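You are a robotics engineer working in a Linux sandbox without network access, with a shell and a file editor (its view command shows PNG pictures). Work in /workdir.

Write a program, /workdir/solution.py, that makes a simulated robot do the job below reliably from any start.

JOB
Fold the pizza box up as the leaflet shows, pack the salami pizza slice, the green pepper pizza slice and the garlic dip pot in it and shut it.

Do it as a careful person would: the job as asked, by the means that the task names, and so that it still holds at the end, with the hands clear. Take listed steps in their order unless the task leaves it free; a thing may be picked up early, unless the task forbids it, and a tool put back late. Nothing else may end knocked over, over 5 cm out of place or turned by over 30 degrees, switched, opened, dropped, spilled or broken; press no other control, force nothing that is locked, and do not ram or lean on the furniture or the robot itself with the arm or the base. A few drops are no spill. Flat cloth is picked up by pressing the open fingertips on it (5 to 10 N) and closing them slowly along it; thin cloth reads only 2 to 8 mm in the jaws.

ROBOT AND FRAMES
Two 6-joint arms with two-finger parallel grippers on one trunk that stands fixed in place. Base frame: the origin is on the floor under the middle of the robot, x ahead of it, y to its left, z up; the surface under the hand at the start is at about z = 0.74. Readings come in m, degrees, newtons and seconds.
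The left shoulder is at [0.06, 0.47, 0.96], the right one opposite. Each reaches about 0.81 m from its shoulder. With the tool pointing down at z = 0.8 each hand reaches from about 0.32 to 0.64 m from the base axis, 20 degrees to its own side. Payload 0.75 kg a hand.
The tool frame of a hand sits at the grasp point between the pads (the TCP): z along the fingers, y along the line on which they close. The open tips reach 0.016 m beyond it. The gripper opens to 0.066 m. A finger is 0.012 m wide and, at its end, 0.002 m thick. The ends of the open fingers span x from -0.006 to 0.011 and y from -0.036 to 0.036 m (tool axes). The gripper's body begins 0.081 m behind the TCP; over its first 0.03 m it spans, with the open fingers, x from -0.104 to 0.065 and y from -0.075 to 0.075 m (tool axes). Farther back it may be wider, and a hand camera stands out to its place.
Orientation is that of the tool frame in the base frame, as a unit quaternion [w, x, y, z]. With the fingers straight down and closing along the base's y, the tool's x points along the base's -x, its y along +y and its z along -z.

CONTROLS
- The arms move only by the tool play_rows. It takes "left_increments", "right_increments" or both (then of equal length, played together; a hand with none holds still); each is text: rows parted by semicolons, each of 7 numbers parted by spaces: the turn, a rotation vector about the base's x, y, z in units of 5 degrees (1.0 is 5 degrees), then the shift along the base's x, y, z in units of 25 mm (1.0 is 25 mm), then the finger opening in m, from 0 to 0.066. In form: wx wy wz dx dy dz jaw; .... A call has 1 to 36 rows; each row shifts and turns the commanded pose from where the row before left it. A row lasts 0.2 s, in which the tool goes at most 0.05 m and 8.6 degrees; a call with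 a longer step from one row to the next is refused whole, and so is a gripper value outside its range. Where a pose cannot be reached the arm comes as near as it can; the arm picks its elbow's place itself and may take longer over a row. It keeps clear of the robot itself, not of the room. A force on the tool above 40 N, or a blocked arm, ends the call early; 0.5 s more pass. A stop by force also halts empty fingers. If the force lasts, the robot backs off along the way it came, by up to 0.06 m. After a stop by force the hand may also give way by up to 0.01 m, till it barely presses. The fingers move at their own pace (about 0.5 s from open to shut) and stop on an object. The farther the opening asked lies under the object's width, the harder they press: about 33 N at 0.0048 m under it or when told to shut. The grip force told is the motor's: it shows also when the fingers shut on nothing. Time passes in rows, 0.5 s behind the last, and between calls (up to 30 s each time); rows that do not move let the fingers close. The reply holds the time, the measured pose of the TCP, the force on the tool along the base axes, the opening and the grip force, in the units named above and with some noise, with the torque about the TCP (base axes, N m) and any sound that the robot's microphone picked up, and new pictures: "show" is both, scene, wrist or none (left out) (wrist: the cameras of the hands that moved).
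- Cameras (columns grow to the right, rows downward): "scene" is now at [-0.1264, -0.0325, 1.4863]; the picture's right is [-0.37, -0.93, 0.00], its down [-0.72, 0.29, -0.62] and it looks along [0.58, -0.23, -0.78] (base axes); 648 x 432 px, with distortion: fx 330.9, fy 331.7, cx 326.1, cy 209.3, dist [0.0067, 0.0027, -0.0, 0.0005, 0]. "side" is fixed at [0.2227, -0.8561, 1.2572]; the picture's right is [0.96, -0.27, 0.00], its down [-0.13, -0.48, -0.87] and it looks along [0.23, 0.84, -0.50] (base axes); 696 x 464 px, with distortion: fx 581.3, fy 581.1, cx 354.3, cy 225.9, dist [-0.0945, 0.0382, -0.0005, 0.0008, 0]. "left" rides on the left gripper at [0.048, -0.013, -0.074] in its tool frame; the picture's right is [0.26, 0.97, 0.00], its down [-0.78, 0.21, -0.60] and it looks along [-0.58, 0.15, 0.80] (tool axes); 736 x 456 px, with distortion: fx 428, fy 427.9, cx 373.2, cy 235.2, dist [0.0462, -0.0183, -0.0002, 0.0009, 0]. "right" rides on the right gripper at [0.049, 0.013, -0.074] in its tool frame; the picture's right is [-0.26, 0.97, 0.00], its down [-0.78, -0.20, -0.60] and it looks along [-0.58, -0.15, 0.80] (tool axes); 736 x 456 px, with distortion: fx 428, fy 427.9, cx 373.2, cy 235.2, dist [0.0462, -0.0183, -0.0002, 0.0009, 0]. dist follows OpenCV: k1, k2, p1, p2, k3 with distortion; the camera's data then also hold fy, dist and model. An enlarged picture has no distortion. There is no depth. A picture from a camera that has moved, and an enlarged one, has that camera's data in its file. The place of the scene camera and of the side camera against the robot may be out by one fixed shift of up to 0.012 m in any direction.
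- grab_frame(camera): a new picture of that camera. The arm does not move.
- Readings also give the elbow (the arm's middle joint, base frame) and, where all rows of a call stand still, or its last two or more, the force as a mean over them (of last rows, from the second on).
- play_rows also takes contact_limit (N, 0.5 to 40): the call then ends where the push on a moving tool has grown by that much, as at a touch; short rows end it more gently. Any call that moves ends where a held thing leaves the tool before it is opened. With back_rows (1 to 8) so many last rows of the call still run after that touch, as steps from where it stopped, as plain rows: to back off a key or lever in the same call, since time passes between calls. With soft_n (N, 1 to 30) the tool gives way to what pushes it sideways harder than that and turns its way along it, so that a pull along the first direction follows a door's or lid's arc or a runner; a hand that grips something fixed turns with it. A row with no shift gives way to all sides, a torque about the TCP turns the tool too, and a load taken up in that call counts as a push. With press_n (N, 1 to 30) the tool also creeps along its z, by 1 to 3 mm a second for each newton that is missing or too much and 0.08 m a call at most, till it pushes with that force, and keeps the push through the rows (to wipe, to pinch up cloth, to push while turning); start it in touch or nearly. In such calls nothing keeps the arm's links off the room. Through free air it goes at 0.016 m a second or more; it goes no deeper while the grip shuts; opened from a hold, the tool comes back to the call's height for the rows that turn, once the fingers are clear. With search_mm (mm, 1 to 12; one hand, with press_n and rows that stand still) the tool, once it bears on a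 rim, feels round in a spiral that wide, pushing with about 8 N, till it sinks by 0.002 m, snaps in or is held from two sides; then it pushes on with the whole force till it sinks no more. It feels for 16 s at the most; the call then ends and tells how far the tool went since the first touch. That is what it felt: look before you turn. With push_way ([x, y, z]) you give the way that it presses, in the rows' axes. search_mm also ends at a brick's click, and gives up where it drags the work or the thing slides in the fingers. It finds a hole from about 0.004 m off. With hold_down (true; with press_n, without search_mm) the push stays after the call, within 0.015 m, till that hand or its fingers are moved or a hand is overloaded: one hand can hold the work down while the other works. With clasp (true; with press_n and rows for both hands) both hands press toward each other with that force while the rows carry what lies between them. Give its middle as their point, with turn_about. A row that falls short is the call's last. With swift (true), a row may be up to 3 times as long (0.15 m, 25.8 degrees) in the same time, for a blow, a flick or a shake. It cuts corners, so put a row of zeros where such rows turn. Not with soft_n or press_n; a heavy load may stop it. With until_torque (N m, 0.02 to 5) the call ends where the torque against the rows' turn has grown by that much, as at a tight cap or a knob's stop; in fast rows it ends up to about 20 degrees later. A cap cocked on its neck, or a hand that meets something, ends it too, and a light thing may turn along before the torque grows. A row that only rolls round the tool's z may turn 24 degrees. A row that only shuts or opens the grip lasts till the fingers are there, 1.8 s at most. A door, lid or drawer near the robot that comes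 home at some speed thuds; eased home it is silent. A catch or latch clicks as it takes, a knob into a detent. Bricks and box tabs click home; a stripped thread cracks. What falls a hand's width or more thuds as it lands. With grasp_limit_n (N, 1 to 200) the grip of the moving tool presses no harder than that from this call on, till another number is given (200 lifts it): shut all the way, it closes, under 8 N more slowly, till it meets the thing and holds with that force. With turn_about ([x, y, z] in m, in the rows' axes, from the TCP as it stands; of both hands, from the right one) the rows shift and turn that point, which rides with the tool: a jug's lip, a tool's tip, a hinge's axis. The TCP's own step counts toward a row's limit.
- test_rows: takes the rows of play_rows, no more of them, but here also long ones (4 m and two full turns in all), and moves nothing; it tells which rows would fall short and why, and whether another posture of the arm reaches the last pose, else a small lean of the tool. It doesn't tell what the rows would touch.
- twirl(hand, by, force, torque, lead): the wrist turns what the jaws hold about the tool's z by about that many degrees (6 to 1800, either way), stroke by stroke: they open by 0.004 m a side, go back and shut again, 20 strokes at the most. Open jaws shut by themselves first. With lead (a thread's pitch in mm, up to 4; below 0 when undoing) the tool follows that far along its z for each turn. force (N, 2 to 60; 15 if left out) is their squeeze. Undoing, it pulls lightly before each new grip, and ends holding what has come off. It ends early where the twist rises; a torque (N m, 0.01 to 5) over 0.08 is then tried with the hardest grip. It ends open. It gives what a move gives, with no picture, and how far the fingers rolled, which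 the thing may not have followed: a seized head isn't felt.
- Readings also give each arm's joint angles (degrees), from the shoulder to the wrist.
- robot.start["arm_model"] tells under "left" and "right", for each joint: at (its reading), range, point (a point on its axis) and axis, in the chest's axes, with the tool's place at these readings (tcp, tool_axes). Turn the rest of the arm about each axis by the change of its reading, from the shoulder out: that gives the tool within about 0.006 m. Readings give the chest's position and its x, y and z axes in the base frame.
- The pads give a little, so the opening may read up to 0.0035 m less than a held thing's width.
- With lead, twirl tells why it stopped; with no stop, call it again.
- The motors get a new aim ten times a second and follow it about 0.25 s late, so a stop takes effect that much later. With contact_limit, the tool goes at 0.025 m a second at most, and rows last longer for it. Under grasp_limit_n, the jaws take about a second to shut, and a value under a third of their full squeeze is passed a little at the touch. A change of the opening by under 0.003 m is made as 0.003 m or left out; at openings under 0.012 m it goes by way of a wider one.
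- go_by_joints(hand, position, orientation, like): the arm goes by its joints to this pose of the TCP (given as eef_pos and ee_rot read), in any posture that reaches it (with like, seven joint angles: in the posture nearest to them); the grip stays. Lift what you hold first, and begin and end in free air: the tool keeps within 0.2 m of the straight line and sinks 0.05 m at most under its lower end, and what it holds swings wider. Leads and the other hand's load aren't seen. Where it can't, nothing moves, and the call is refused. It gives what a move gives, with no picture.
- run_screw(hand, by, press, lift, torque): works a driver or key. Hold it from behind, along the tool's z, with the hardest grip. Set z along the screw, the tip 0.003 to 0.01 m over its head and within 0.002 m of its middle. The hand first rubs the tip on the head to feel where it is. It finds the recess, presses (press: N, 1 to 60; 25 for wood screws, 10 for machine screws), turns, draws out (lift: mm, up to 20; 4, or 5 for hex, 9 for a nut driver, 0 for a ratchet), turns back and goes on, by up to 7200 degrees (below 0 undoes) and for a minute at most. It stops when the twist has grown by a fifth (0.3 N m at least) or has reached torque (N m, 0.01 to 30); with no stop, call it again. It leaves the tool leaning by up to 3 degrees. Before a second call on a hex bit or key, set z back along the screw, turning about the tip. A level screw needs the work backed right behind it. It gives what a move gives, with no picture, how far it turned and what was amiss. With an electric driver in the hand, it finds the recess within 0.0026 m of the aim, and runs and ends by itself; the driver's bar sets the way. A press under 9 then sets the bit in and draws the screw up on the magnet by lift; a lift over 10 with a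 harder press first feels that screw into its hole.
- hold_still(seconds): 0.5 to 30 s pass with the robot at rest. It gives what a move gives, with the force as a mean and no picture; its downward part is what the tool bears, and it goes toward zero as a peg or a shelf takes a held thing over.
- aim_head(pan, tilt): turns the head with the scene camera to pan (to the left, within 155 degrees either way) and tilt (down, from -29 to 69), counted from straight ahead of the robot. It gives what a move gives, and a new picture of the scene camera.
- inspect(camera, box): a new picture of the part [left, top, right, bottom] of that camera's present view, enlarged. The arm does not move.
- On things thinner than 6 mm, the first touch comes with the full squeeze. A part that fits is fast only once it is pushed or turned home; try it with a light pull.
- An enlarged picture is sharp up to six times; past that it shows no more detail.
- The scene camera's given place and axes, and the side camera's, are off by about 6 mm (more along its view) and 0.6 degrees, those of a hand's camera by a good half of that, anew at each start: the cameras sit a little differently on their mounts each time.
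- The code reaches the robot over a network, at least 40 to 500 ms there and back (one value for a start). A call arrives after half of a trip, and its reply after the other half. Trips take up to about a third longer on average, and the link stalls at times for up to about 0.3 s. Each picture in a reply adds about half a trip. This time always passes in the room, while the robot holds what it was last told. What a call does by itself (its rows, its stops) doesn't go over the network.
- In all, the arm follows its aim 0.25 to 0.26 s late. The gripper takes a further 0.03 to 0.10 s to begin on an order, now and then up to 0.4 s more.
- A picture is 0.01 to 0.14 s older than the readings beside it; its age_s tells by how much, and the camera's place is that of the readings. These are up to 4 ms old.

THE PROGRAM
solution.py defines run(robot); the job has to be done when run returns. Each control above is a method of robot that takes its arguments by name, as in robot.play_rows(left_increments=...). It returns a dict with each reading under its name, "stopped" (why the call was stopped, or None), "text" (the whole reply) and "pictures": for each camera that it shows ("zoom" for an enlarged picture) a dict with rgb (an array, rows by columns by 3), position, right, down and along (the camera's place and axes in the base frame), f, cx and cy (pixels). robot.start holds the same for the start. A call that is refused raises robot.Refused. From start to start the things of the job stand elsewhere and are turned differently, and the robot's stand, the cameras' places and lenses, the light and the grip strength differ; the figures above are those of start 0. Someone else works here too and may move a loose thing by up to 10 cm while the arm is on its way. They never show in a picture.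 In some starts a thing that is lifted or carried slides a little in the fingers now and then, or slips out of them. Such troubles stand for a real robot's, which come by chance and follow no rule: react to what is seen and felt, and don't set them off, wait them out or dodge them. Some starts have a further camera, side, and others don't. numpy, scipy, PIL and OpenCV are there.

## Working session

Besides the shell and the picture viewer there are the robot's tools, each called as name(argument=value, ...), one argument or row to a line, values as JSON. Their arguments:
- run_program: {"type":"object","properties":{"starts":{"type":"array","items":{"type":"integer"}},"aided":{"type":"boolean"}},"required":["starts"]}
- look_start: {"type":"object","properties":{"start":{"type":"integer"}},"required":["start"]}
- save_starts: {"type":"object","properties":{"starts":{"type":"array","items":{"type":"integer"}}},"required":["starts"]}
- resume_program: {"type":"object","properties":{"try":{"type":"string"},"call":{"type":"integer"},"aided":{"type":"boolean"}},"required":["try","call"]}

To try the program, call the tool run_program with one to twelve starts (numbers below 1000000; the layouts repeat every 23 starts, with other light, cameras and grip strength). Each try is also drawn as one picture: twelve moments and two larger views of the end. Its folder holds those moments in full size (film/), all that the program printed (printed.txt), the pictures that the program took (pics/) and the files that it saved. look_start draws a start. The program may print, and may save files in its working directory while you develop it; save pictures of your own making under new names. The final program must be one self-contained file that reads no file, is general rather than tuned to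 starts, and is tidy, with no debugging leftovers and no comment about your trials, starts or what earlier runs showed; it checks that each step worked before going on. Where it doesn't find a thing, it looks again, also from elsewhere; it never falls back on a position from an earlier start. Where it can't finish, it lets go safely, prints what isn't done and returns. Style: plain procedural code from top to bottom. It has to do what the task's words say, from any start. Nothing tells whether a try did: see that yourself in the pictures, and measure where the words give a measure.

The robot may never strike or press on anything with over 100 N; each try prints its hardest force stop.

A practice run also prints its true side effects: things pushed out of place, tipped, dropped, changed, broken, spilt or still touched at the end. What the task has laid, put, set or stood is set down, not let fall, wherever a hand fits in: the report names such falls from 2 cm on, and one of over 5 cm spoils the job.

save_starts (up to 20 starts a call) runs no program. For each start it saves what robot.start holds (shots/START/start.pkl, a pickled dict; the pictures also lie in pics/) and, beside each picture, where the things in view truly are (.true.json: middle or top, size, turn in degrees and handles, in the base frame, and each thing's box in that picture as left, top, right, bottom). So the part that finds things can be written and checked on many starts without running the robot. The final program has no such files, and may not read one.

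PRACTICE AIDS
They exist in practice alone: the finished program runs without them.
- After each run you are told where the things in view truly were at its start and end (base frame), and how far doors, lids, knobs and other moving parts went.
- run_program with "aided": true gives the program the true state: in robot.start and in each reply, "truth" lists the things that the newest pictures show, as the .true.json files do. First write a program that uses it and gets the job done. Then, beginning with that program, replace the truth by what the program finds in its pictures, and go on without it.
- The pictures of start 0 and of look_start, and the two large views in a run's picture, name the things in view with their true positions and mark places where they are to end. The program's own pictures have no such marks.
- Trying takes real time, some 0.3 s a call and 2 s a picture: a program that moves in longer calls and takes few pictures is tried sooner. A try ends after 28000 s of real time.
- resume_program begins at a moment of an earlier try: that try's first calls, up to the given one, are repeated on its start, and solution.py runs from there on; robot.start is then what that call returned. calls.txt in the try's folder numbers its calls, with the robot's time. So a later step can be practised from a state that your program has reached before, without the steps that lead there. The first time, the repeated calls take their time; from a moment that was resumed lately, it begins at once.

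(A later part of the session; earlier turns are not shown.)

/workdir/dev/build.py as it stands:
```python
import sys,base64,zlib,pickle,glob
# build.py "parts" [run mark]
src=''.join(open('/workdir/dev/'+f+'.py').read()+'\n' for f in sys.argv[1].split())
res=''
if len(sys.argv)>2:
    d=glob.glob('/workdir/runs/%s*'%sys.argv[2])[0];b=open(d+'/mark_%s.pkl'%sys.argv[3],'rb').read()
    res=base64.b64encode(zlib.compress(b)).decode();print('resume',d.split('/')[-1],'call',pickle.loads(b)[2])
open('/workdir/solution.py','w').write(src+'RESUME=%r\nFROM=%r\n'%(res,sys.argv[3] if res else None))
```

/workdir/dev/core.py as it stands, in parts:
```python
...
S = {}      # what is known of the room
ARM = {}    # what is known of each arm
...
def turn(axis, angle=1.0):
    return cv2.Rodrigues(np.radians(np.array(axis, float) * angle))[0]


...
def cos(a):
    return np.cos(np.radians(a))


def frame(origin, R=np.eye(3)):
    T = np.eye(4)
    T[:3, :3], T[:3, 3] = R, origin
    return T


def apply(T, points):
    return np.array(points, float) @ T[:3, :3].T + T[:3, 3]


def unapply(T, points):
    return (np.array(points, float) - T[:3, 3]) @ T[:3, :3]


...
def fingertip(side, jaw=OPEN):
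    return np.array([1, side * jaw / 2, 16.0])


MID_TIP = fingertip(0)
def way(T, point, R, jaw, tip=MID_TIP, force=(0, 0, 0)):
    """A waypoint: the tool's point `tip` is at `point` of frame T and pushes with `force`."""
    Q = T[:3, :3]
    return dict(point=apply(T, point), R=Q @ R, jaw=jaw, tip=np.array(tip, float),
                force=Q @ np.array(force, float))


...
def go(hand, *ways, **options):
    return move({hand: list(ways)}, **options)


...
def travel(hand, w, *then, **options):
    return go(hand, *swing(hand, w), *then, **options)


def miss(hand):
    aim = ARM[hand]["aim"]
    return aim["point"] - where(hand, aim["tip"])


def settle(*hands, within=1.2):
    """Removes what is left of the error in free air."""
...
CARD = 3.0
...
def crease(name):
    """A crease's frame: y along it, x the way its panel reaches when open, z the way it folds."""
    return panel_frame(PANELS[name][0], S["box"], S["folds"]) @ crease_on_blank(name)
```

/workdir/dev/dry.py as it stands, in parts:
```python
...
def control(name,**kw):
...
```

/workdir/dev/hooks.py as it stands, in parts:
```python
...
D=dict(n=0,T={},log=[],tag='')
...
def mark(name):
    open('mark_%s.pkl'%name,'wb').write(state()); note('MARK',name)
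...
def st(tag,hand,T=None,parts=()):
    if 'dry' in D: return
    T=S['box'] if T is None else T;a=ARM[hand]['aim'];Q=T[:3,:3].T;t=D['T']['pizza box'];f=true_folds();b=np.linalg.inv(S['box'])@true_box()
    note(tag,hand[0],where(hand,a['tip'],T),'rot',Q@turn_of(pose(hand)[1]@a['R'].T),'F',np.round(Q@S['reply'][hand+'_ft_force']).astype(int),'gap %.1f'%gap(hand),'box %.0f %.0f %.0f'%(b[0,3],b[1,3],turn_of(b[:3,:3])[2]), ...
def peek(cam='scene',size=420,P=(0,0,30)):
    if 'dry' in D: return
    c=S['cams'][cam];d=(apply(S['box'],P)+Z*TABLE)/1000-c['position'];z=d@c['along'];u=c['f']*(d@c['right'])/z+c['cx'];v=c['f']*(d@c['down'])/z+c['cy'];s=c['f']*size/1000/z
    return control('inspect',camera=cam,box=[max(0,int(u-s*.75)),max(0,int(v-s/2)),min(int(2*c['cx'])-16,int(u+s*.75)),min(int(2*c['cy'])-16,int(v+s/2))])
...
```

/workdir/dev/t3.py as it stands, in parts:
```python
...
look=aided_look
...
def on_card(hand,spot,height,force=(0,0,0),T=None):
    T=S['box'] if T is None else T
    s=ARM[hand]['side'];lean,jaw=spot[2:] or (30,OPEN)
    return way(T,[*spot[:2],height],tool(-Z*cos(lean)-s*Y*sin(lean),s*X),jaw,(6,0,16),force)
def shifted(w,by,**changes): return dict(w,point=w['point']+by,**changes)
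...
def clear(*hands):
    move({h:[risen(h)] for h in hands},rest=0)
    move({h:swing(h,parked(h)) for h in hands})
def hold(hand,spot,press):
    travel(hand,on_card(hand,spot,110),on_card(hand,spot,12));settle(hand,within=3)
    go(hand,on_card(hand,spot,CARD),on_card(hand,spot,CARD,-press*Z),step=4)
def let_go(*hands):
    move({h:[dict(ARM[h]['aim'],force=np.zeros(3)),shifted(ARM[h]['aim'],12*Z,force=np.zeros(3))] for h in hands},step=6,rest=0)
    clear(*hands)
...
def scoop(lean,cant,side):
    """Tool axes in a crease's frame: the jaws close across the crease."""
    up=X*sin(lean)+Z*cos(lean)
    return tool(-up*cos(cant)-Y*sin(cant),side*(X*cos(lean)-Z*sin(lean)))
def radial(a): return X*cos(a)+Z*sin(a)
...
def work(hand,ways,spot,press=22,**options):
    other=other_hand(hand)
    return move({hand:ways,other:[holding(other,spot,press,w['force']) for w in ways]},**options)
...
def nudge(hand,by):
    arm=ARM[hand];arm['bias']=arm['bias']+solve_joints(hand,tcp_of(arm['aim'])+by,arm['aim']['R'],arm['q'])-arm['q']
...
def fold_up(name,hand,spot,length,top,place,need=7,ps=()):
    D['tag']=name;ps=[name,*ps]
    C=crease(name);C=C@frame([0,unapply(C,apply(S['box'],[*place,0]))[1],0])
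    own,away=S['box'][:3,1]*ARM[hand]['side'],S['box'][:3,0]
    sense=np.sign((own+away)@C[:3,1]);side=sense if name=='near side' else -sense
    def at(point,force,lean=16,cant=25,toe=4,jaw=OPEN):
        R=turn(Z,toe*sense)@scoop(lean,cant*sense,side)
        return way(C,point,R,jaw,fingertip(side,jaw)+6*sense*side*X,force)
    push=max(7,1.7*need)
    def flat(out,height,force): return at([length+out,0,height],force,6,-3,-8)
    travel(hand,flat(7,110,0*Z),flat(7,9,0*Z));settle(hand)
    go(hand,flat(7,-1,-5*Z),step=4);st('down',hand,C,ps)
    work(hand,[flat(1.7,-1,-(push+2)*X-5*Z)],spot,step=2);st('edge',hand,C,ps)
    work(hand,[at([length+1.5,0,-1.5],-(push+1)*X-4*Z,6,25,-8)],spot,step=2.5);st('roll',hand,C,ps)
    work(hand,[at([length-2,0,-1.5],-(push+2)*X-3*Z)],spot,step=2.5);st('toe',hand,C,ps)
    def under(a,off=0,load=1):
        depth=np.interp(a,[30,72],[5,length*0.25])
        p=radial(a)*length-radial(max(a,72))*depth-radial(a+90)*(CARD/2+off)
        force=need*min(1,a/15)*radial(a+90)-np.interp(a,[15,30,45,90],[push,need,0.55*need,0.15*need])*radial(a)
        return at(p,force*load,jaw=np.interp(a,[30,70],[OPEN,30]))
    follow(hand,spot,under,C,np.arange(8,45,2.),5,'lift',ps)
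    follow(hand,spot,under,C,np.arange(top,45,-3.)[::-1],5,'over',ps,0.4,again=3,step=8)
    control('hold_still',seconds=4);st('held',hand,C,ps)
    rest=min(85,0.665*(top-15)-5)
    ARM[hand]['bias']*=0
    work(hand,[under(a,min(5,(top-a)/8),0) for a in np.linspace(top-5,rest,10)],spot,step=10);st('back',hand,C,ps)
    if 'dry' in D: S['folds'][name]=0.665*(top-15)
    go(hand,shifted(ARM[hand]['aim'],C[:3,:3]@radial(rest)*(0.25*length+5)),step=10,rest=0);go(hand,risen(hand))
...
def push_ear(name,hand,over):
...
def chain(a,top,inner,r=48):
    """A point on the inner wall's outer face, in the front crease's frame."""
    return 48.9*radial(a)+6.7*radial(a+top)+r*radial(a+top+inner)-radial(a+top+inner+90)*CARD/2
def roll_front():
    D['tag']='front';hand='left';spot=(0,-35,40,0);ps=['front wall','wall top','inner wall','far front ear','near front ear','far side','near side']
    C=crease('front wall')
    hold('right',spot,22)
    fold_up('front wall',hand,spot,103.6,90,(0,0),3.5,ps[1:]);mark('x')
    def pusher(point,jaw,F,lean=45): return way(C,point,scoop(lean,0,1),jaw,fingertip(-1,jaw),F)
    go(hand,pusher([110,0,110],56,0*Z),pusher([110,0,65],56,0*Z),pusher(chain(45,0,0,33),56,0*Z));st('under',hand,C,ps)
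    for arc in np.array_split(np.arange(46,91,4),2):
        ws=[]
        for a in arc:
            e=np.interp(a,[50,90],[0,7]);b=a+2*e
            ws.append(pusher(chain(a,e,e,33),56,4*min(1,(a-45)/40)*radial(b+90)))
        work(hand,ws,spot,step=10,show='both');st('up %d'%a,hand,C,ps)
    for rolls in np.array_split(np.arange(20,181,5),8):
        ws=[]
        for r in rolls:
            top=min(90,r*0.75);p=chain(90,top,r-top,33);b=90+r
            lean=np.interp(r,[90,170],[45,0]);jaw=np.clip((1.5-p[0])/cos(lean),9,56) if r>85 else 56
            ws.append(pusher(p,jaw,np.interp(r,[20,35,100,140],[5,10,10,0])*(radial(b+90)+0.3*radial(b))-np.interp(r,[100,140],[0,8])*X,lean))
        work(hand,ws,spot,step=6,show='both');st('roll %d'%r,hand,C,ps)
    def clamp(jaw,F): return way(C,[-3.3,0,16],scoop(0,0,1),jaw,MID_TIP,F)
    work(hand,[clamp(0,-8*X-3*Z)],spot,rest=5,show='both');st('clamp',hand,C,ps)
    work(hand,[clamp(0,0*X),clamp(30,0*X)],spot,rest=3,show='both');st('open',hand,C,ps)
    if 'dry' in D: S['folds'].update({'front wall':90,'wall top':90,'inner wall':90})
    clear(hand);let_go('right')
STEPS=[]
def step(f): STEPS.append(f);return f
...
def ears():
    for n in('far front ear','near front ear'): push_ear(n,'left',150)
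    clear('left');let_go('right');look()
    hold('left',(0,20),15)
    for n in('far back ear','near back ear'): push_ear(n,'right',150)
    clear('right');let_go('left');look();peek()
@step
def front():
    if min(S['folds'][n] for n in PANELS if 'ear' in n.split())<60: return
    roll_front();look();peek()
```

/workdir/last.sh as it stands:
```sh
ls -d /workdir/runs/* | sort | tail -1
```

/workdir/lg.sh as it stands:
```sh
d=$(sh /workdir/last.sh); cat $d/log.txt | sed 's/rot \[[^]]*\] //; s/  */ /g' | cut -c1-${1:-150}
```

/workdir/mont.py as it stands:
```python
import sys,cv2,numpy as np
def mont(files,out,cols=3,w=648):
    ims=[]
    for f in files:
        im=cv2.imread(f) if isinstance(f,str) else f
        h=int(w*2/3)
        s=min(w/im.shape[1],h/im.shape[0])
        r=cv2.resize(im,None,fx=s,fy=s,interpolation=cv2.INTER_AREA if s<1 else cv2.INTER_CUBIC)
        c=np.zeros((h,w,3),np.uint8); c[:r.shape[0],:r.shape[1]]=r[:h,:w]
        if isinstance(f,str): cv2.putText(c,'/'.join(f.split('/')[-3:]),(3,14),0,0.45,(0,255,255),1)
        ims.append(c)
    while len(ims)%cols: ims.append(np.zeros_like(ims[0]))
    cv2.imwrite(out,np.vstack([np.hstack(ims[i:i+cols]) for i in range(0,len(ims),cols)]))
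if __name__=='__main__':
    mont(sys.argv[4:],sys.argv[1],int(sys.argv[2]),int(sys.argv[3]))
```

run_program(
  starts=[15],
  aided=true,
)

```text
start 15: the program ran to its end; ended at 403 s after 161 calls; force stops 2, the hardest at 45 N; side effects: none; picture: runs/021_start15/film.png
truly, at the start (base frame, m): pizza box middle [0.431, 0.124, 0.741], turned 178.0 degrees; salami pizza slice middle [0.611, -0.359, 0.762], turned 92.0 degrees; pizza box inside top [0.431, 0.122, 0.743], turned 178.0 degrees; green pepper pizza slice middle [0.526, -0.368, 0.762], turned 101.0 degrees; garlic dip pot middle [0.439, -0.378, 0.763], turned -83.0 degrees; pizza board middle [0.526, -0.368, 0.746], turned -83.0 degrees; pizza box right back ear middle [0.311, 0.007, 0.741], turned to 0.0 degrees (shut 90.0, open 0.0); pizza box right side middle [0.315, 0.127, 0.741], turned to 0.0 degrees (shut 90.0, open 0.0); pizza box back wall middle [0.427, 0.003, 0.741], turned to -0.0 degrees (shut 90.0, open 0.0); pizza box lid flap middle [0.421, -0.225, 0.741], turned to 0.0 degrees (shut 90.0, open 0.0); pizza box right lid wing middle [0.318, -0.114, 0.741], turned to 0.0 degrees (shut 90.0, open 0.0); pizza box lid middle [0.424, -0.113, 0.741], turned to 0.0 degrees (shut 90.0, open 0.0); pizza box right front ear middle [0.319, 0.25, 0.741], turned to -0.0 degrees (shut 90.0, open 0.0); pizza box left back ear middle [0.543, 0.0, 0.741], turned to 0.0 degrees (shut 90.0, open 0.0); pizza box left side middle [0.547, 0.12, 0.741], turned to 0.0 degrees (shut 90.0, open 0.0); pizza box front wall middle [0.435, 0.245, 0.741], turned to -0.0 degrees (shut 90.0, open 0.0)
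truly, at the end (base frame, m): pizza box middle [0.426, 0.106, 0.742], turned 179.0 degrees; salami pizza slice middle [0.611, -0.359, 0.762], turned 92.0 degrees; pizza box inside top [0.426, 0.104, 0.743], turned 179.0 degrees; green pepper pizza slice middle [0.526, -0.368, 0.762], turned 101.0 degrees; garlic dip pot middle [0.439, -0.378, 0.763], turned -83.0 degrees; pizza box inner wall middle [0.428, 0.224, 0.814], turned to 3.3 degrees (shut 90.0, open 0.0); pizza box wall top middle [0.428, 0.228, 0.786], turned to 37.7 degrees (shut 90.0, open 0.0); pizza box right front ear middle [0.361, 0.203, 0.771], turned to 85.7 degrees (shut 90.0, open 0.0); pizza box lid flap middle [0.419, -0.243, 0.742], turned to 0.0 degrees (shut 90.0, open 0.0); pizza board middle [0.526, -0.368, 0.746], turned -83.0 degrees; pizza box front wall middle [0.428, 0.216, 0.762], turned to 57.7 degrees (shut 90.0, open 0.0); pizza box left front ear middle [0.495, 0.2, 0.771], turned to 86.3 degrees (shut 90.0, open 0.0); pizza box right lid wing middle [0.315, -0.133, 0.742], turned to 0.0 degrees (shut 90.0, open 0.0); pizza box right side middle [0.33, 0.108, 0.766], turned to 79.8 degrees (shut 90.0, open 0.0); pizza box lid middle [0.421, -0.131, 0.741], turned to 0.0 degrees (shut 90.0, open 0.0); pizza box left lid wing middle [0.528, -0.137, 0.742], turned to 0.0 degrees (shut 90.0, open 0.0)
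truly, parts that move: pizza box right back ear turns from 90 (shut) to 0 (open) degrees: 0 at the start, -16 to 159.4 on the way, 92.2 at the end; pizza box right side turns from 90 (shut) to 0 (open) degrees: 0 at the start, 0 to 142 on the way, 79.8 at the end; pizza box back wall turns from 90 (shut) to 0 (open) degrees: -0 at the start, -0 to 0.1 on the way, -0 at the end; pizza box lid flap turns from 90 (shut) to 0 (open) degrees: 0 at the start, 0 to 0 on the way, 0 at the end; pizza box right lid wing turns from 90 (shut) to 0 (open) degrees: 0 at the start, 0 to 0 on the way, 0 at the end; pizza box lid turns from 90 (shut) to 0 (open) degrees: 0 at the start, -0.1 to 0 on the way, 0 at the end; pizza box right front ear turns from 90 (shut) to 0 (open) degrees: -0 at the start, -16 to 148.2 on the way, 85.7 at the end; pizza box left back ear turns from 90 (shut) to 0 (open) degrees: 0 at the start, -5.6 to 150.3 on the way, 86.6 at the end
```

```bash
cd /workdir; sh lg.sh | grep -v "push [37]\|push 11\| down \| edge " | head -110
```

```text
0 MARK begin
2 MARK near
7 slid l [ 2.4 34. 5. ] F [ 6 -1 4] gap 65.7 box -13 -2 1 
7 slid r [ 2.4 -237.4 5.4] F [1 1 5] gap 66.0 box -13 -2 1 
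20 roll r [48.2 1.7 -1. ] F [ 7 -9 3] gap 66.0 box 0 0 0 5.1
21 toe r [46.9 1.5 -0.6] F [10 -6 3] gap 66.0 box 0 0 0 5.4
22 lift 14 r [47.1 1.5 2.8] F [13 -2 -9] gap 66.0 box 0 0 0 9.2
23 lift 22 r [45.7 1.6 8.4] F [ 13 0 -10] gap 66.0 box 0 0 0 15.8
24 lift 30 r [41.3 1.2 19.7] F [11 3 -7] gap 66.0 box 0 0 0 30.1
25 lift 38 r [35.7 0.8 26.1] F [ 6 -3 -3] gap 60.1 box 0 0 0 40.0
26 lift 44 r [31.2 -0.5 29.6] F [ 8 -2 -5] gap 54.2 box 0 0 0 47.8
27 over 64 r [13.7 -1.2 37.1] F [ 4 -4 -3] gap 35.7 box 0 0 0 71.5
28 over 85 r [ 7.1 0. 35.2] F [12 10 4] gap 31.3 box 0 -1 0 78.6
29 over 106 r [-8.8 0.2 35.2] F [11 8 5] gap 30.7 box 0 -1 0 105.3
30 over 124 r [-19.6 0.6 30.1] F [8 7 7] gap 30.4 box 0 -1 0 124.5
31 over 142 r [-25.1 1.3 23.6] F [ 9 10 13] gap 30.7 box 0 -1 0 138.5
32 over 142 r [-26.4 1.1 22.6] F [ 9 11 12] gap 30.7 box 0 -1 0 140.8
33 held r [-26.7 1.3 22. ] F [ 8 9 11] gap 30.7 box 0 0 0 142.0
34 back r [12.4 1.5 29.6] F [ -6 -11 -5] gap 30.4 box 0 0 0 83.3
42 MARK far
52 roll l [49.7 1. -2.7] F [29 -7 -2] gap 66.0 box 0 1 0 5.6
53 toe l [47.3 0.9 -2.3] F [1 5 3] gap 66.0 box 0 1 0 5.9
54 lift 14 l [46.1 1. 5.1] F [25 -5 -8] gap 66.0 box 0 1 0 14.3
55 lift 22 l [43.7 1.3 12.4] F [23 -4 -8] gap 66.0 box 0 1 0 23.7
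56 lift 30 l [39.9 1.4 19.8] F [23 -4 -5] gap 66.0 box 0 1 0 33.6
57 lift 38 l [36.9 1.2 23.6] F [ 4 3 -3] gap 59.8 box 0 1 0 38.8
58 lift 44 l [35. 1.4 26.2] F [21 -4 -5] gap 54.6 box 0 1 0 42.5
59 over 64 l [20. 0.5 34.9] F [20 -3 -2] gap 36.3 box 0 1 0 64.2
60 over 85 l [ 4.5 -0.4 35. ] F [18 -3 -2] gap 31.3 box 0 2 0 84.1
61 over 106 l [-10.3 -0.3 33.8] F [16 -4 -1] gap 31.0 box 0 2 0 107.5
62 over 124 l [-20.5 -0.3 29.3] F [14 -5 -1] gap 30.7 box 0 2 0 125.4
63 over 142 l [-24.9 -0.5 25.8] F [12 -4 1] gap 30.4 box 0 2 0 134.4
64 over 142 l [-25.9 -0.6 25.1] F [14 -4 1] gap 31.0 box 0 1 0 135.8
65 over 142 l [-26.4 -0.6 24.7] F [15 -5 2] gap 31.0 box 0 1 0 136.9
66 over 142 l [-26.4 -0.5 24.6] F [14 -4 2] gap 31.0 box 0 1 0 137.2
67 held l [-26.5 -0.5 24.6] F [12 -3 2] gap 31.0 box 0 1 0 137.2
68 back l [10.1 -1.6 34.1] F [-14 6 2] gap 30.4 box 0 1 0 81.2
71 MARK ears
76 push 150 l [-31.1 13.8 26.3] F [ 5 -1 9] gap 39.4 box 0 0 0 148.7 77.4
77 held l [-31.9 13.8 25.9] F [ 5 -1 7] gap 39.4 box 0 0 0 149.4 77.2
78 free l [ 20.4 -85.6 38.1] F [0 6 1] gap 39.4 box 0 0 0 86.3 77.1
84 push 150 l [-31.3 -17. 27.8] F [-2 0 5] gap 39.4 box 0 0 0 147.4 78.9
85 held l [-31.2 -17.6 26.8] F [-1 -1 4] gap 39.4 box 0 0 0 148.2 78.6
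86 free l [23.2 86.2 39.4] F [ 0 -5 -1] gap 39.4 box 0 0 0 85.7 78.5
101 push 150 r [-31.6 -18.7 26.7] F [15 0 15] gap 40.0 box 1 -2 -0 150.0 75.7
102 held r [-31.8 -18.6 26.4] F [13 0 12] gap 40.0 box 1 -2 -0 150.3 75.6
103 free r [21.6 76.7 40.7] F [ 0 -6 -1] gap 40.0 box 1 -2 -0 87.0 74.2
109 push 150 r [-34. 17.6 19.1] F [11 -5 -6] gap 40.0 box 1 -2 -0 159.4 75.6
110 held r [-34.8 17.6 19.7] F [ 9 -4 -4] gap 40.0 box 1 -2 -0 159.4 75.3
111 free r [ 23.7 -81.5 37.4] F [-6 6 4] gap 40.0 box 1 -2 -0 92.5 75.3
118 MARK front
126 roll l [106.1 3.4 -3.1] F [13 12 6] gap 66.0 box 1 1 0 2.6 0.4 0.1 86.3 85.6 74.2 75.3
127 toe l [103.2 3.2 -2.6] F [ 9 -7 -3] gap 66.0 box 1 1 0 2.6 0.5 0.2 86.3 85.6 74.2 75.3
128 lift 14 l [99.6 3. 19.2] F [10 3 -4] gap 66.0 box 1 1 0 7.9 8.0 7.3 86.3 85.6 74.2 75.3
129 lift 22 l [93.8 2.1 33.2] F [ 8 2 -5] gap 66.0 box 1 1 0 13.9 11.5 10.4 86.3 85.6 74.2 75.3
130 lift 30 l [86.7 1.8 46. ] F [ 5 2 -5] gap 66.0 box 1 1 0 22.0 11.8 10.6 86.3 85.6 74.2 75.3
131 lift 38 l [77.5 0.7 53.7] F [ 3 1 -5] gap 58.3 box 1 1 0 29.5 12.2 10.9 86.3 85.6 74.2 75.3
132 lift 44 l [69.2 0.4 58.8] F [ 5 2 -5] gap 53.6 box 1 1 0 36.7 11.0 9.9 86.3 85.6 74.2 75.3
133 over 54 l [53.1 0.5 66.2] F [ 5 5 -2] gap 45.0 box 1 1 0 48.3 9.4 8.3 86.3 85.6 74.2 75.3
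134 over 63 l [41.8 1. 69. ] F [7 9 2] gap 36.9 box 1 1 0 56.3 8.7 7.5 86.3 85.6 74.2 75.3
135 over 72 l [25.4 0.4 72.1] F [ 8 11 2] gap 30.7 box 1 1 0 69.7 6.7 5.5 86.3 85.6 74.2 75.3
136 over 81 l [13.4 0.8 75. ] F [ 7 11 2] gap 30.7 box 1 1 0 79.3 6.3 5.1 86.3 86.3 74.2 75.3
137 over 90 l [ 1.3 1. 76.2] F [ 7 11 1] gap 30.7 box 1 1 0 88.5 5.8 4.8 89.1 89.1 74.2 75.3
138 held l [ 0.5 0.6 76.3] F [7 9 1] gap 30.7 box 1 1 0 89.4 5.4 4.5 89.5 89.5 74.2 75.3
139 back l [73.2 1.5 58.2] F [-3 -6 0] gap 52.7 box 1 1 0 49.2 1.4 1.4 86.3 85.7 74.2 75.3
141 MARK x
142 under l [65. -2.7 65.2] F [1 1 3] gap 55.8 box 1 1 0 49.9 1.4 1.4 86.3 85.7 74.2 75.3
143 up 66 l [32.9 -2. 87.2] F [ 2 1 -5] gap 55.5 box 1 2 0 72.2 1.7 1.4 86.3 85.7 74.2 75.3
144 up 90 l [-9. -0.1 91. ] F [6 7 4] gap 55.5 box 1 2 0 93.2 7.4 6.1 100.9 101.8 74.2 75.3
145 roll 40 l [-31.2 0.8 84.7] F [6 4 5] gap 55.5 box 1 2 0 98.2 19.4 12.9 125.8 131.0 72.6 74.4
146 roll 60 l [-40. 4.1 73.3] F [3 5 8] gap 56.4 box 1 2 0 99.1 36.0 13.1 126.9 134.8 70.2 73.2
147 roll 80 l [-40. 3.5 61.6] F [ 8 8 16] gap 57.7 box 1 2 0 99.9 48.4 13.4 129.9 137.7 70.5 72.7
148 roll 100 l [-40.5 2.4 58.2] F [ 9 10 17] gap 54.2 box 1 2 0 100.8 51.3 14.6 135.1 138.7 72.5 71.9
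149 roll 120 l [-40.4 1.4 56.6] F [15 16 25] gap 45.0 box 1 2 0 100.5 53.7 15.4 138.3 139.3 73.4 72.7
150 STOP stopped in row 4 (left hand): the force on the tool passed its limit at 45 N (the readings are from after the stop); the commanded pose is no
150 roll 140 l [-18. -2.8 64.7] F [-4 -3 6] gap 46.8 box 3 -2 0 98.6 55.7 12.2 132.7 132.5 73.3 73.5
151 STOP stopped in row 7 (left hand): the force on the tool passed its limit at 41 N (the readings are from after the stop); the commanded pose is no
151 roll 160 l [-23.6 -9.4 68.7] F [-2 -7 3] gap 31.3 box 5 -9 -1 98.7 56.5 10.8 132.8 133.7 73.2 73.6
152 roll 180 l [-41.6 -11.7 57.5] F [ 2 1 26] gap 9.0 box 7 -14 -1 98.3 57.2 10.3 130.1 131.6 74.9 73.9
153 clamp l [-40.8 -11.4 55.2] F [-4 -3 24] gap 0.0 box 7 -13 -1 96.1 65.4 11.1 133.6 134.7 79.2 78.7
154 open l [-25.9 -12.2 53.6] F [-2 2 28] gap 30.1 box 7 -14 -1 96.0 67.5 10.2 135.0 136.1 79.9 79.6
161 MARK end
161 END {'front wall': 57.7, 'wall top': 37.7, 'inner wall': 3.3, 'far side': 79.9, 'near side': 79.8, 'far front ear': 86.3, 'near front ear': 85.7, 
```

```bash
cd /workdir/dev; python3 - <<'E'
s=open('t3.py').read()
s=s.replace("    ARM[hand]['bias']*=0\n","    ARM[hand]['bias']*=0\n    if name=='front wall': return work(hand,[under(a,0,(a-50)/40) for a in range(85,60,-4)],spot)\n")
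a=s.index('def roll_front');b=s.index('STEPS=[]')
s=s[:a]+'''def press_wall(name,hand):
    D['tag']='press '+name;C=crease(name)@frame([0,unapply(crease(name),apply(S['box'],[0,-45,0]))[1],0])
    R=C[:3,:3].T@on_card(hand,(0,0),0)['R']@turn(Z,180);jaw=50;tip=fingertip(np.sign(R[0,1]),jaw)
    def at(a,up=0,F=0): return way(C,radial(a)*32-radial(a+90)*CARD/2+up*Z,R,jaw,tip,F*radial(a+90))
    travel(hand,at(55,70),at(55));settle(hand,within=2)
    go(hand,at(80,0,1),at(96,0,4),step=4,rest=5);st('in',hand,C,[name])
    go(hand,at(60),at(60,70),step=10);st('out',hand,C,[name])
FPS=['front wall','wall top','inner wall','far front ear','near front ear','far side','near side']
FSPOT=(0,-35,40,0)
def crease_front():
    D['tag']='front';hand='left';spot=FSPOT;ps=FPS
    C=crease('front wall')
    hold('right',spot,22)
    fold_up('front wall',hand,spot,103.6,88,(0,0),3.5,ps[1:]);st('back',hand,C,ps)
    def wrench(a,top,inner,r,jaw,twist,F=0):
        return way(C,chain(a,top,inner,r),scoop(90-a-top-inner-twist,0,1),jaw,fingertip(1,jaw),F*radial(a+90))
    work(hand,[wrench(60,3,3,22,30,-6,1),wrench(60,3,3,8,30,-4,1),wrench(58,2,2,8,4,0,1)],spot,rest=3,step=5,show='both');st('straddle',hand,C,ps)
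    for part in np.array_split(np.linspace(0,1,16),4):
        work(hand,[wrench(np.interp(u,[0,0.6],[58,30]),np.interp(u,[0,0.3],[2,14]),2+72*u,8,4,np.interp(u,[0,0.2],[0,7]),-np.interp(u,[0,0.3,0.6],[0,6.5,9.5])) for u in part],spot,step=5);st('wrench %.1f'%part[-1],hand,C,ps)
    control('hold_still',seconds=3);peek();st('held',hand,C,ps)
    work(hand,[wrench(40,8,55,8,4,3,-4),wrench(47,2,38,8,4,0),dict(wrench(47,2,38,8,40,0),tip=MID_TIP),dict(wrench(47,2,38,70,40,0),tip=MID_TIP)],spot,step=8);st('out',hand,C,ps)
def roll_front():
    D['tag']='roll';hand='left';spot=FSPOT;ps=FPS
    C=crease('front wall')
    def pusher(a,top,inner,F=0*Z,off=0):
        b=a+top+inner;lean=np.interp(top+inner,[80,165],[40,0]);p=chain(a,top,inner,33)
        jaw=min(60,(1.5-p[0])/cos(lean)) if top+inner>=85 else 56
        thick=np.interp(top+inner,[120,170],[2,0])
        return way(C,p-radial(b+90)*(off+thick),scoop(lean,0,1),jaw,fingertip(-1,jaw),F)
    go(hand,shifted(pusher(47,2,38,off=25),45*Z),pusher(47,2,38,off=25),pusher(47,2,38,off=6));settle(hand);st('under',hand,C,ps)
    keys=np.array([[47,2,38,0,0],[68,6,46,-2.5,-1.5],[88,11,55,-2.5,-5],[88,15,70,-1,-8],[88,50,72,-2,-8],[89,80,80,-4,-4],[90,90,90,-5,-2]])
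    for part in np.array_split(np.arange(0,6.01,0.2),12):
        ws=[]
        for u in part:
            a,top,inner,fx,fz=[np.interp(u,range(7),k) for k in keys.T]
            ws.append(pusher(a,top,inner,fx*X+fz*Z))
        work(hand,ws,spot,step=5,show='both');st('roll %.1f'%u,hand,C,ps)
        nudge(hand,0.5*np.clip(miss(hand),-6,6))
    def clamp(jaw,F): return way(C,[-3.3,0,16],scoop(0,0,1),jaw,MID_TIP,F)
    work(hand,[clamp(0,-6*X-4*Z)],spot,rest=5,show='both');st('clamp',hand,C,ps);mark('clamped')
    ARM[hand]['bias']*=0
    work(hand,[clamp(0,0*X),clamp(30,0*X)],spot,rest=3,show='both');st('open',hand,C,ps)
    if 'dry' in D: S['folds'].update({'front wall':90,'wall top':90,'inner wall':90})
    clear(hand);let_go('right')
'''+s[b:]
s=s.replace("'left',150)","'left',142)").replace("for n in('far back ear','near back ear'): push_ear(n,'right',150)\n","for n in('far back ear','near back ear'): push_ear(n,'right',145)\n    for n in('near side','far side'): press_wall(n,'right')\n")
s=s.replace("    roll_front();look();peek()","    crease_front()\n@step\ndef roll():\n    roll_front();look();peek()")
open('t3.py','w').write(s)
E
python3 build.py "core hooks t3 main" ; python3 dry.py | cut -c1-200 | grep -v "^near side\|^far side"| awk '!s[$1 $2 $3 $4 $8 $9]++' | head -30;  python3 build.py "core hooks t3 main" 021 ears
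```

```text
near front ear let_go 29 hh 257  | r lim 7 [ 52  61  51  31  43 -57]
near front ear clear 23 hh 226  | r lim 11 [ 52  53  49  27  52 -50]
far back ear push_ear 103 hh 100  | r lim 10 [ 38  60  55  31  50 111]
press far side press_wall 116 hh 4  | r lim -4 reach 621 [ 45  74  22  23  64 129]
press far side clear 23 hh 29  | r lim 3 reach 621 [ 45  66  22  21  71 132]
front hold 26 hh 248  | r lim 11 [ 50  58  61  44  36 -70]
front hold 27 hh 278  | r lim 10 [ 50  59  60  44  36 -71]
front wall work 52 hh 112  | r lim 10 [ 50  59  60  44  36 -71]
roll work 52 hh 147  | r lim 10 [ 50  59  60  44  36 -71]
roll let_go 29 hh 275  | r lim 10 [ 50  58  61  43  37 -70]
resume 021_start15 call 71
```

```bash
cd /workdir/dev; python3 - <<'E'
s=open('t3.py').read()
s=s.replace("    for n in('near side','far side'): press_wall(n,'right')\n","").replace("[0,-45,0]","[0,50,0]")
s=s.replace("    hold('right',spot,22)\n    fold_up('front wall'","    hold('right',spot,22)\n    for n in('near side','far side'): press_wall(n,'left')\n    fold_up('front wall'")
open('t3.py','w').write(s)
E
python3 build.py "core hooks t3 main" ; python3 dry.py | cut -c1-200 | grep  "^press"| head;  python3 build.py "core hooks t3 main" 021 ears
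```

```text
resume 021_start15 call 71
```

resume_program(
  try="021_start15",
  call=71,
  aided=true,
)

```text
start 15: the program ran to its end; ended at 437 s after 102 calls; force stops 0; side effects: pizza box is still touched; pizza box front is still touched; pizza box inner is still touched; picture: runs/022_start15/film.png
truly, at the start (base frame, m): pizza box middle [0.431, 0.124, 0.741], turned 178.0 degrees; salami pizza slice middle [0.611, -0.359, 0.762], turned 92.0 degrees; pizza box inside top [0.431, 0.122, 0.743], turned 178.0 degrees; green pepper pizza slice middle [0.526, -0.368, 0.762], turned 101.0 degrees; garlic dip pot middle [0.439, -0.378, 0.763], turned -83.0 degrees; pizza board middle [0.526, -0.368, 0.746], turned -83.0 degrees; pizza box right back ear middle [0.311, 0.007, 0.741], turned to 0.0 degrees (shut 90.0, open 0.0); pizza box right side middle [0.315, 0.127, 0.741], turned to 0.0 degrees (shut 90.0, open 0.0); pizza box back wall middle [0.427, 0.003, 0.741], turned to -0.0 degrees (shut 90.0, open 0.0); pizza box lid flap middle [0.421, -0.225, 0.741], turned to 0.0 degrees (shut 90.0, open 0.0); pizza box right lid wing middle [0.318, -0.114, 0.741], turned to 0.0 degrees (shut 90.0, open 0.0); pizza box lid middle [0.424, -0.113, 0.741], turned to 0.0 degrees (shut 90.0, open 0.0); pizza box right front ear middle [0.319, 0.25, 0.741], turned to -0.0 degrees (shut 90.0, open 0.0); pizza box left back ear middle [0.543, 0.0, 0.741], turned to 0.0 degrees (shut 90.0, open 0.0); pizza box left side middle [0.547, 0.12, 0.741], turned to 0.0 degrees (shut 90.0, open 0.0); pizza box front wall middle [0.435, 0.245, 0.741], turned to -0.0 degrees (shut 90.0, open 0.0)
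truly, at the end (base frame, m): pizza box middle [0.416, 0.114, 0.742], turned -180.0 degrees; salami pizza slice middle [0.611, -0.359, 0.762], turned 92.0 degrees; pizza box inside top [0.416, 0.113, 0.743], turned -180.0 degrees; green pepper pizza slice middle [0.526, -0.368, 0.762], turned 101.0 degrees; garlic dip pot middle [0.439, -0.378, 0.763], turned -83.0 degrees; pizza box inner wall middle [0.416, 0.204, 0.77], turned to 124.1 degrees (shut 90.0, open 0.0); pizza box front wall middle [0.416, 0.211, 0.766], turned to 90.7 degrees (shut 90.0, open 0.0); pizza box wall top middle [0.416, 0.208, 0.793], turned to 54.2 degrees (shut 90.0, open 0.0); pizza box left front ear middle [0.479, 0.208, 0.767], turned to 90.0 degrees (shut 90.0, open 0.0); pizza box right front ear middle [0.352, 0.207, 0.767], turned to 90.0 degrees (shut 90.0, open 0.0); pizza box left back ear middle [0.482, 0.02, 0.767], turned to 86.3 degrees (shut 90.0, open 0.0); pizza box back wall middle [0.417, -0.007, 0.742], turned to 0.0 degrees (shut 90.0, open 0.0); pizza box right back ear middle [0.352, 0.02, 0.767], turned to 87.9 degrees (shut 90.0, open 0.0); pizza box left side middle [0.509, 0.115, 0.766], turned to 87.5 degrees (shut 90.0, open 0.0); pizza box right side middle [0.324, 0.114, 0.766], turned to 87.5 degrees (shut 90.0, open 0.0); pizza box lid middle [0.418, -0.123, 0.742], turned to 0.0 degrees (shut 90.0, open 0.0)
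truly, parts that move: pizza box right back ear turns from 90 (shut) to 0 (open) degrees: 0 at the start, -16 to 151.8 on the way, 87.9 at the end; pizza box right side turns from 90 (shut) to 0 (open) degrees: 0 at the start, 0 to 142 on the way, 87.5 at the end; pizza box back wall turns from 90 (shut) to 0 (open) degrees: -0 at the start, -0 to 0.1 on the way, 0 at the end; pizza box lid flap turns from 90 (shut) to 0 (open) degrees: 0 at the start, 0 to 0 on the way, 0 at the end; pizza box right lid wing turns from 90 (shut) to 0 (open) degrees: 0 at the start, 0 to 0 on the way, 0 at the end; pizza box lid turns from 90 (shut) to 0 (open) degrees: 0 at the start, -0.1 to 0 on the way, 0 at the end; pizza box right front ear turns from 90 (shut) to 0 (open) degrees: -0 at the start, -16 to 144.9 on the way, 90 at the end; pizza box left back ear turns from 90 (shut) to 0 (open) degrees: 0 at the start, -5.6 to 149.2 on the way, 86.3 at the end
```

```bash
cd /workdir; sh lg.sh | grep -v "push \| down \| edge \| lift \| over " | head -110
```

```text
71 MARK ears
77 held l [-28.6 13.4 29.5] F [ 4 -1 7] gap 39.4 box 0 0 0 143.9 77.6
78 free l [ 20.7 -84.8 38.5] F [-1 6 0] gap 39.4 box 0 0 0 82.9 77.6
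87 held l [-28.1 -17.5 28.3] F [ 3 3 -2] gap 39.4 box 0 0 0 144.9 80.4
88 free l [24. 85. 37.8] F [ 1 -6 -2] gap 39.4 box 0 0 0 83.8 80.1
104 held r [-30.3 -16.7 26.3] F [7 2 9] gap 40.0 box 0 -1 0 149.2 77.6
105 free r [19.9 78.8 38.8] F [ 1 -5 0] gap 40.0 box 0 -1 0 86.4 75.5
114 held r [-33.3 15.4 25.2] F [ 9 -4 -4] gap 40.0 box 0 -1 0 151.8 78.6
115 free r [ 22.4 -82.7 38.6] F [-2 5 2] gap 40.0 box 0 -1 0 88.0 78.5
122 MARK front
126 in l [-0.9 1.1 33.7] F [12 -5 2] gap 50.8 box 1 1 0 92.0
127 out l [ 15.1 0.9 101.6] F [ 0 -1 -6] gap 49.9 box 1 1 0 83.7
129 in l [-0.4 1.7 31.4] F [14 -4 -7] gap 50.8 box 0 1 0 92.0
130 out l [17.1 -0.8 97.4] F [-1 -1 -4] gap 49.9 box 0 1 0 81.6
137 roll l [106.3 2.4 -3. ] F [14 13 8] gap 66.0 box 0 2 0 2.5 0.4 0.1 82.9 83.7 81.6 83.6
138 toe l [103.8 2.4 -2.5] F [ 9 -7 -2] gap 66.0 box 0 2 0 2.6 0.5 0.2 82.9 83.7 81.6 83.6
149 held l [ 3.4 0.3 76.6] F [5 8 0] gap 30.1 box 1 2 0 87.7 5.4 4.5 89.1 89.2 80.3 82.5
150 back l [41.3 -0.1 71. ] F [ -5 -12 -4] gap 38.1 box 1 2 0 62.5 2.7 2.4 83.1 84.2 80.3 82.5
151 STOP stopped in row 14 (left hand): the held thing left the tool; the commanded pose is now the measured one
151 straddle l [40. -2.8 71.9] F [ 0 0 -1] gap 3.1 box 1 2 0 64.0 -0.7 -1.0 83.1 84.2 79.4 81.8
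152 wrench 0.2 l [40.9 -5.3 52.5] F [ 3 10 4] gap 4.7 box 1 -2 0 50.0 10.8 12.2 82.9 83.8 79.4 81.8
153 wrench 0.5 l [49.8 -5.4 42.3] F [2 8 3] gap 5.3 box 1 -2 0 33.5 13.6 36.0 82.9 83.8 79.4 81.8
154 wrench 0.7 l [50.9 -5.8 36.7] F [3 7 3] gap 5.0 box 1 -2 0 25.7 13.1 57.5 82.9 83.8 79.4 81.8
155 wrench 1.0 l [47.4 -5.9 34.8] F [4 7 4] gap 4.7 box 1 -2 0 23.7 11.4 80.9 82.9 83.8 79.4 81.8
157 held l [47.3 -5.9 34.7] F [4 5 4] gap 4.7 box 1 -2 0 23.8 10.3 82.2 82.9 83.8 79.4 81.8
158 STOP stopped in row 3 (left hand): the held thing left the tool; the commanded pose is now the measured one
158 out l [36.9 -6.5 58.1] F [1 2 1] gap 4.0 box 1 -2 0 35.5 4.7 63.8 82.9 83.8 79.4 81.8
158 MARK roll
162 under l [48.3 -0.9 74.5] F [0 3 2] gap 56.7 box -2 -9 1 36.2 1.4 45.9 82.9 83.7 79.4 81.8
163 roll 0.4 l [27.8 -3.1 83. ] F [ 2 3 -6] gap 56.7 box -2 -9 1 49.0 1.4 46.0 82.9 83.7 79.4 81.8
164 roll 1.0 l [ 3.7 0.5 83.7] F [3 9 2] gap 56.7 box -2 -9 1 62.5 2.1 51.8 82.9 83.8 79.4 81.7
165 roll 1.6 l [-14.5 0.4 77. ] F [4 7 4] gap 56.7 box -2 -9 1 69.1 4.9 64.6 84.3 85.2 79.0 81.4
166 roll 2.2 l [-27.5 0.4 68.6] F [4 5 5] gap 57.0 box -2 -9 1 75.4 7.1 74.9 85.9 86.5 78.9 81.2
167 roll 2.8 l [-29.1 0.5 62.1] F [3 5 5] gap 57.0 box -2 -9 1 75.1 8.7 84.3 85.8 86.4 78.9 81.2
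168 roll 3.4 l [-36. 0.4 55.7] F [2 4 2] gap 41.2 box -2 -9 1 80.4 9.6 90.4 92.6 87.6 79.4 81.0
169 roll 4.0 l [-39.6 0. 42. ] F [0 2 6] gap 37.8 box -2 -9 1 89.1 8.4 106.7 89.4 89.4 82.9 81.7
170 roll 4.4 l [-36.5 0.7 35.8] F [1 6 9] gap 31.6 box -2 -9 1 89.6 13.6 114.2 89.6 89.5 83.4 83.3
171 roll 4.8 l [-31.7 0.7 29. ] F [ 2 6 12] gap 26.4 box -2 -9 1 89.7 21.2 119.6 89.6 89.6 85.0 85.0
172 roll 5.2 l [-24.9 0.4 21.3] F [1 5 9] gap 18.9 box -2 -9 1 90.4 36.6 123.6 89.9 89.9 86.8 86.8
173 STOP stopped in row 3 (left hand): the held thing left the tool; the commanded pose is now the measured one
173 TROUBLE abort
173 END {'front wall': 90.4, 'wall top': 49.7, 'inner wall': 120.6, 'far side': 87.4, 'near side': 87.4, 'far front ear': 89.8, 'near front ear': 89.8
```

```bash
cd /workdir; d=runs/022_start15; python3 mont.py m.png 2 640 $d/p156_zoom.jpg $d/p169_right.jpg $d/p172_right.jpg $d/p173_right.jpg; python3 - <<'E'
import pickle
L=pickle.load(open('/workdir/runs/022_start15/log.pkl','rb'))
print(L[-1]['stopped']);print(L[-1]['text'][:600])
E
```

```text
stopped in row 3 (left hand): the held thing left the tool; the commanded pose is now the measured one
time: 435.9
left_eef_pos: [0.4168, 0.2058, 0.7734]
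left_ee_rot: [-0.008, 0.022, 0.999, -0.024]
left_ft_force: [-1.5, 0.9, 0.1]
left_moment: [-0.02, -0.08, 0.01]
left_finger_gap: 0.0152
left_gripper_force: 2.1
left_joint angles: [35.3, 34.3, 0.0, 97.7, 3.8, 47.2, 30.2]
left_elbow: [0.2379, 0.3439, 1.1739]
right_eef_pos: [0.4164, 0.0856, 0.7566]
right_ee_rot: [0.246, -0.663, 0.669, 0.228]
right_ft_force: [-1.0, -1.1, 1.1]
right_moment: [0.0, -0.09, -0.07]
right_finger_gap: 0.0
right_gripper_force: 19.6
right_joint angles: [50.7, 60.8, 0.0, 57.7, 40.8, 35.5, -67.2]
right_elbow: [0.244, -0.2451, 1[ WARN:0@0.008] global loadsave.cpp:275 findDecoder imread_('runs/022_start15/p156_zoom.jpg'): can't open/read file: check file path/integrity
Traceback (most recent call last):
  File "/workdir/mont.py", line 15, in <module>
    mont(sys.argv[4:],sys.argv[1],int(sys.argv[2]),int(sys.argv[3]))
    ~~~~^^^^^^^^^^^^^^^^^^^^^^^^^^^^^^^^^^^^^^^^^^^^^^^^^^^^^^^^^^^^
  File "/workdir/mont.py", line 7, in mont
    s=min(w/im.shape[1],h/im.shape[0])
            ^^^^^^^^
AttributeError: 'NoneType' object has no attribute 'shape'
```

View /workdir/m.png

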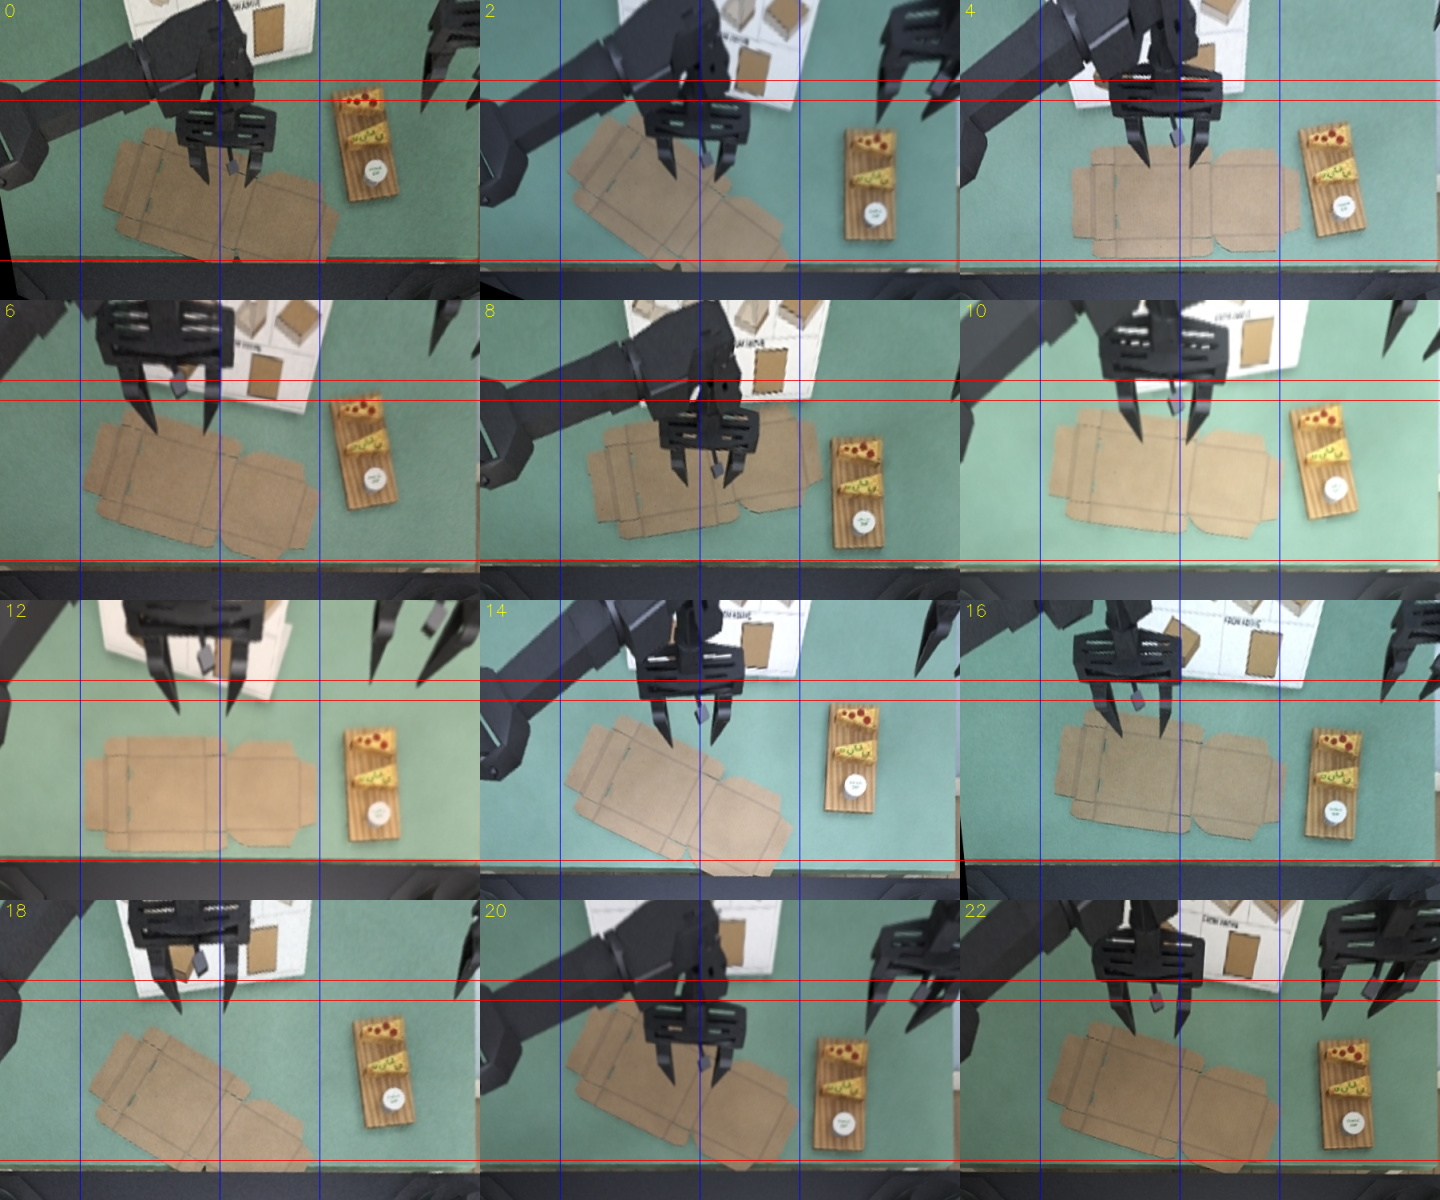

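```bash
cd /workdir; d=runs/022_start15; python3 mont.py m.png 2 560 $d/p157_zoom.jpg $d/p169_right.jpg $d/p172_right.jpg $d/p173_right.jpg; python3 - <<'E'
import pickle
L=pickle.load(open('/workdir/runs/022_start15/log.pkl','rb'))
print(L[-1]['text'][600:1200])
E
```

```text
.054]
left joints allow a turn about the tool's z of: [200.0, -140.0]
right joints allow a turn about the tool's z of: [240.0, -100.0]
chest position: [-0.0001, 0.0, 0.9599]
chest axes: [[1.0, 0.0, 0.0], [0.0, 1.0, 0.0], [0.0, 0.0, 1.0]]
head pan, tilt: [5.0, 54.9]
stopped in row 3 (left hand): the held thing left the tool; the commanded pose is now the measured one
```

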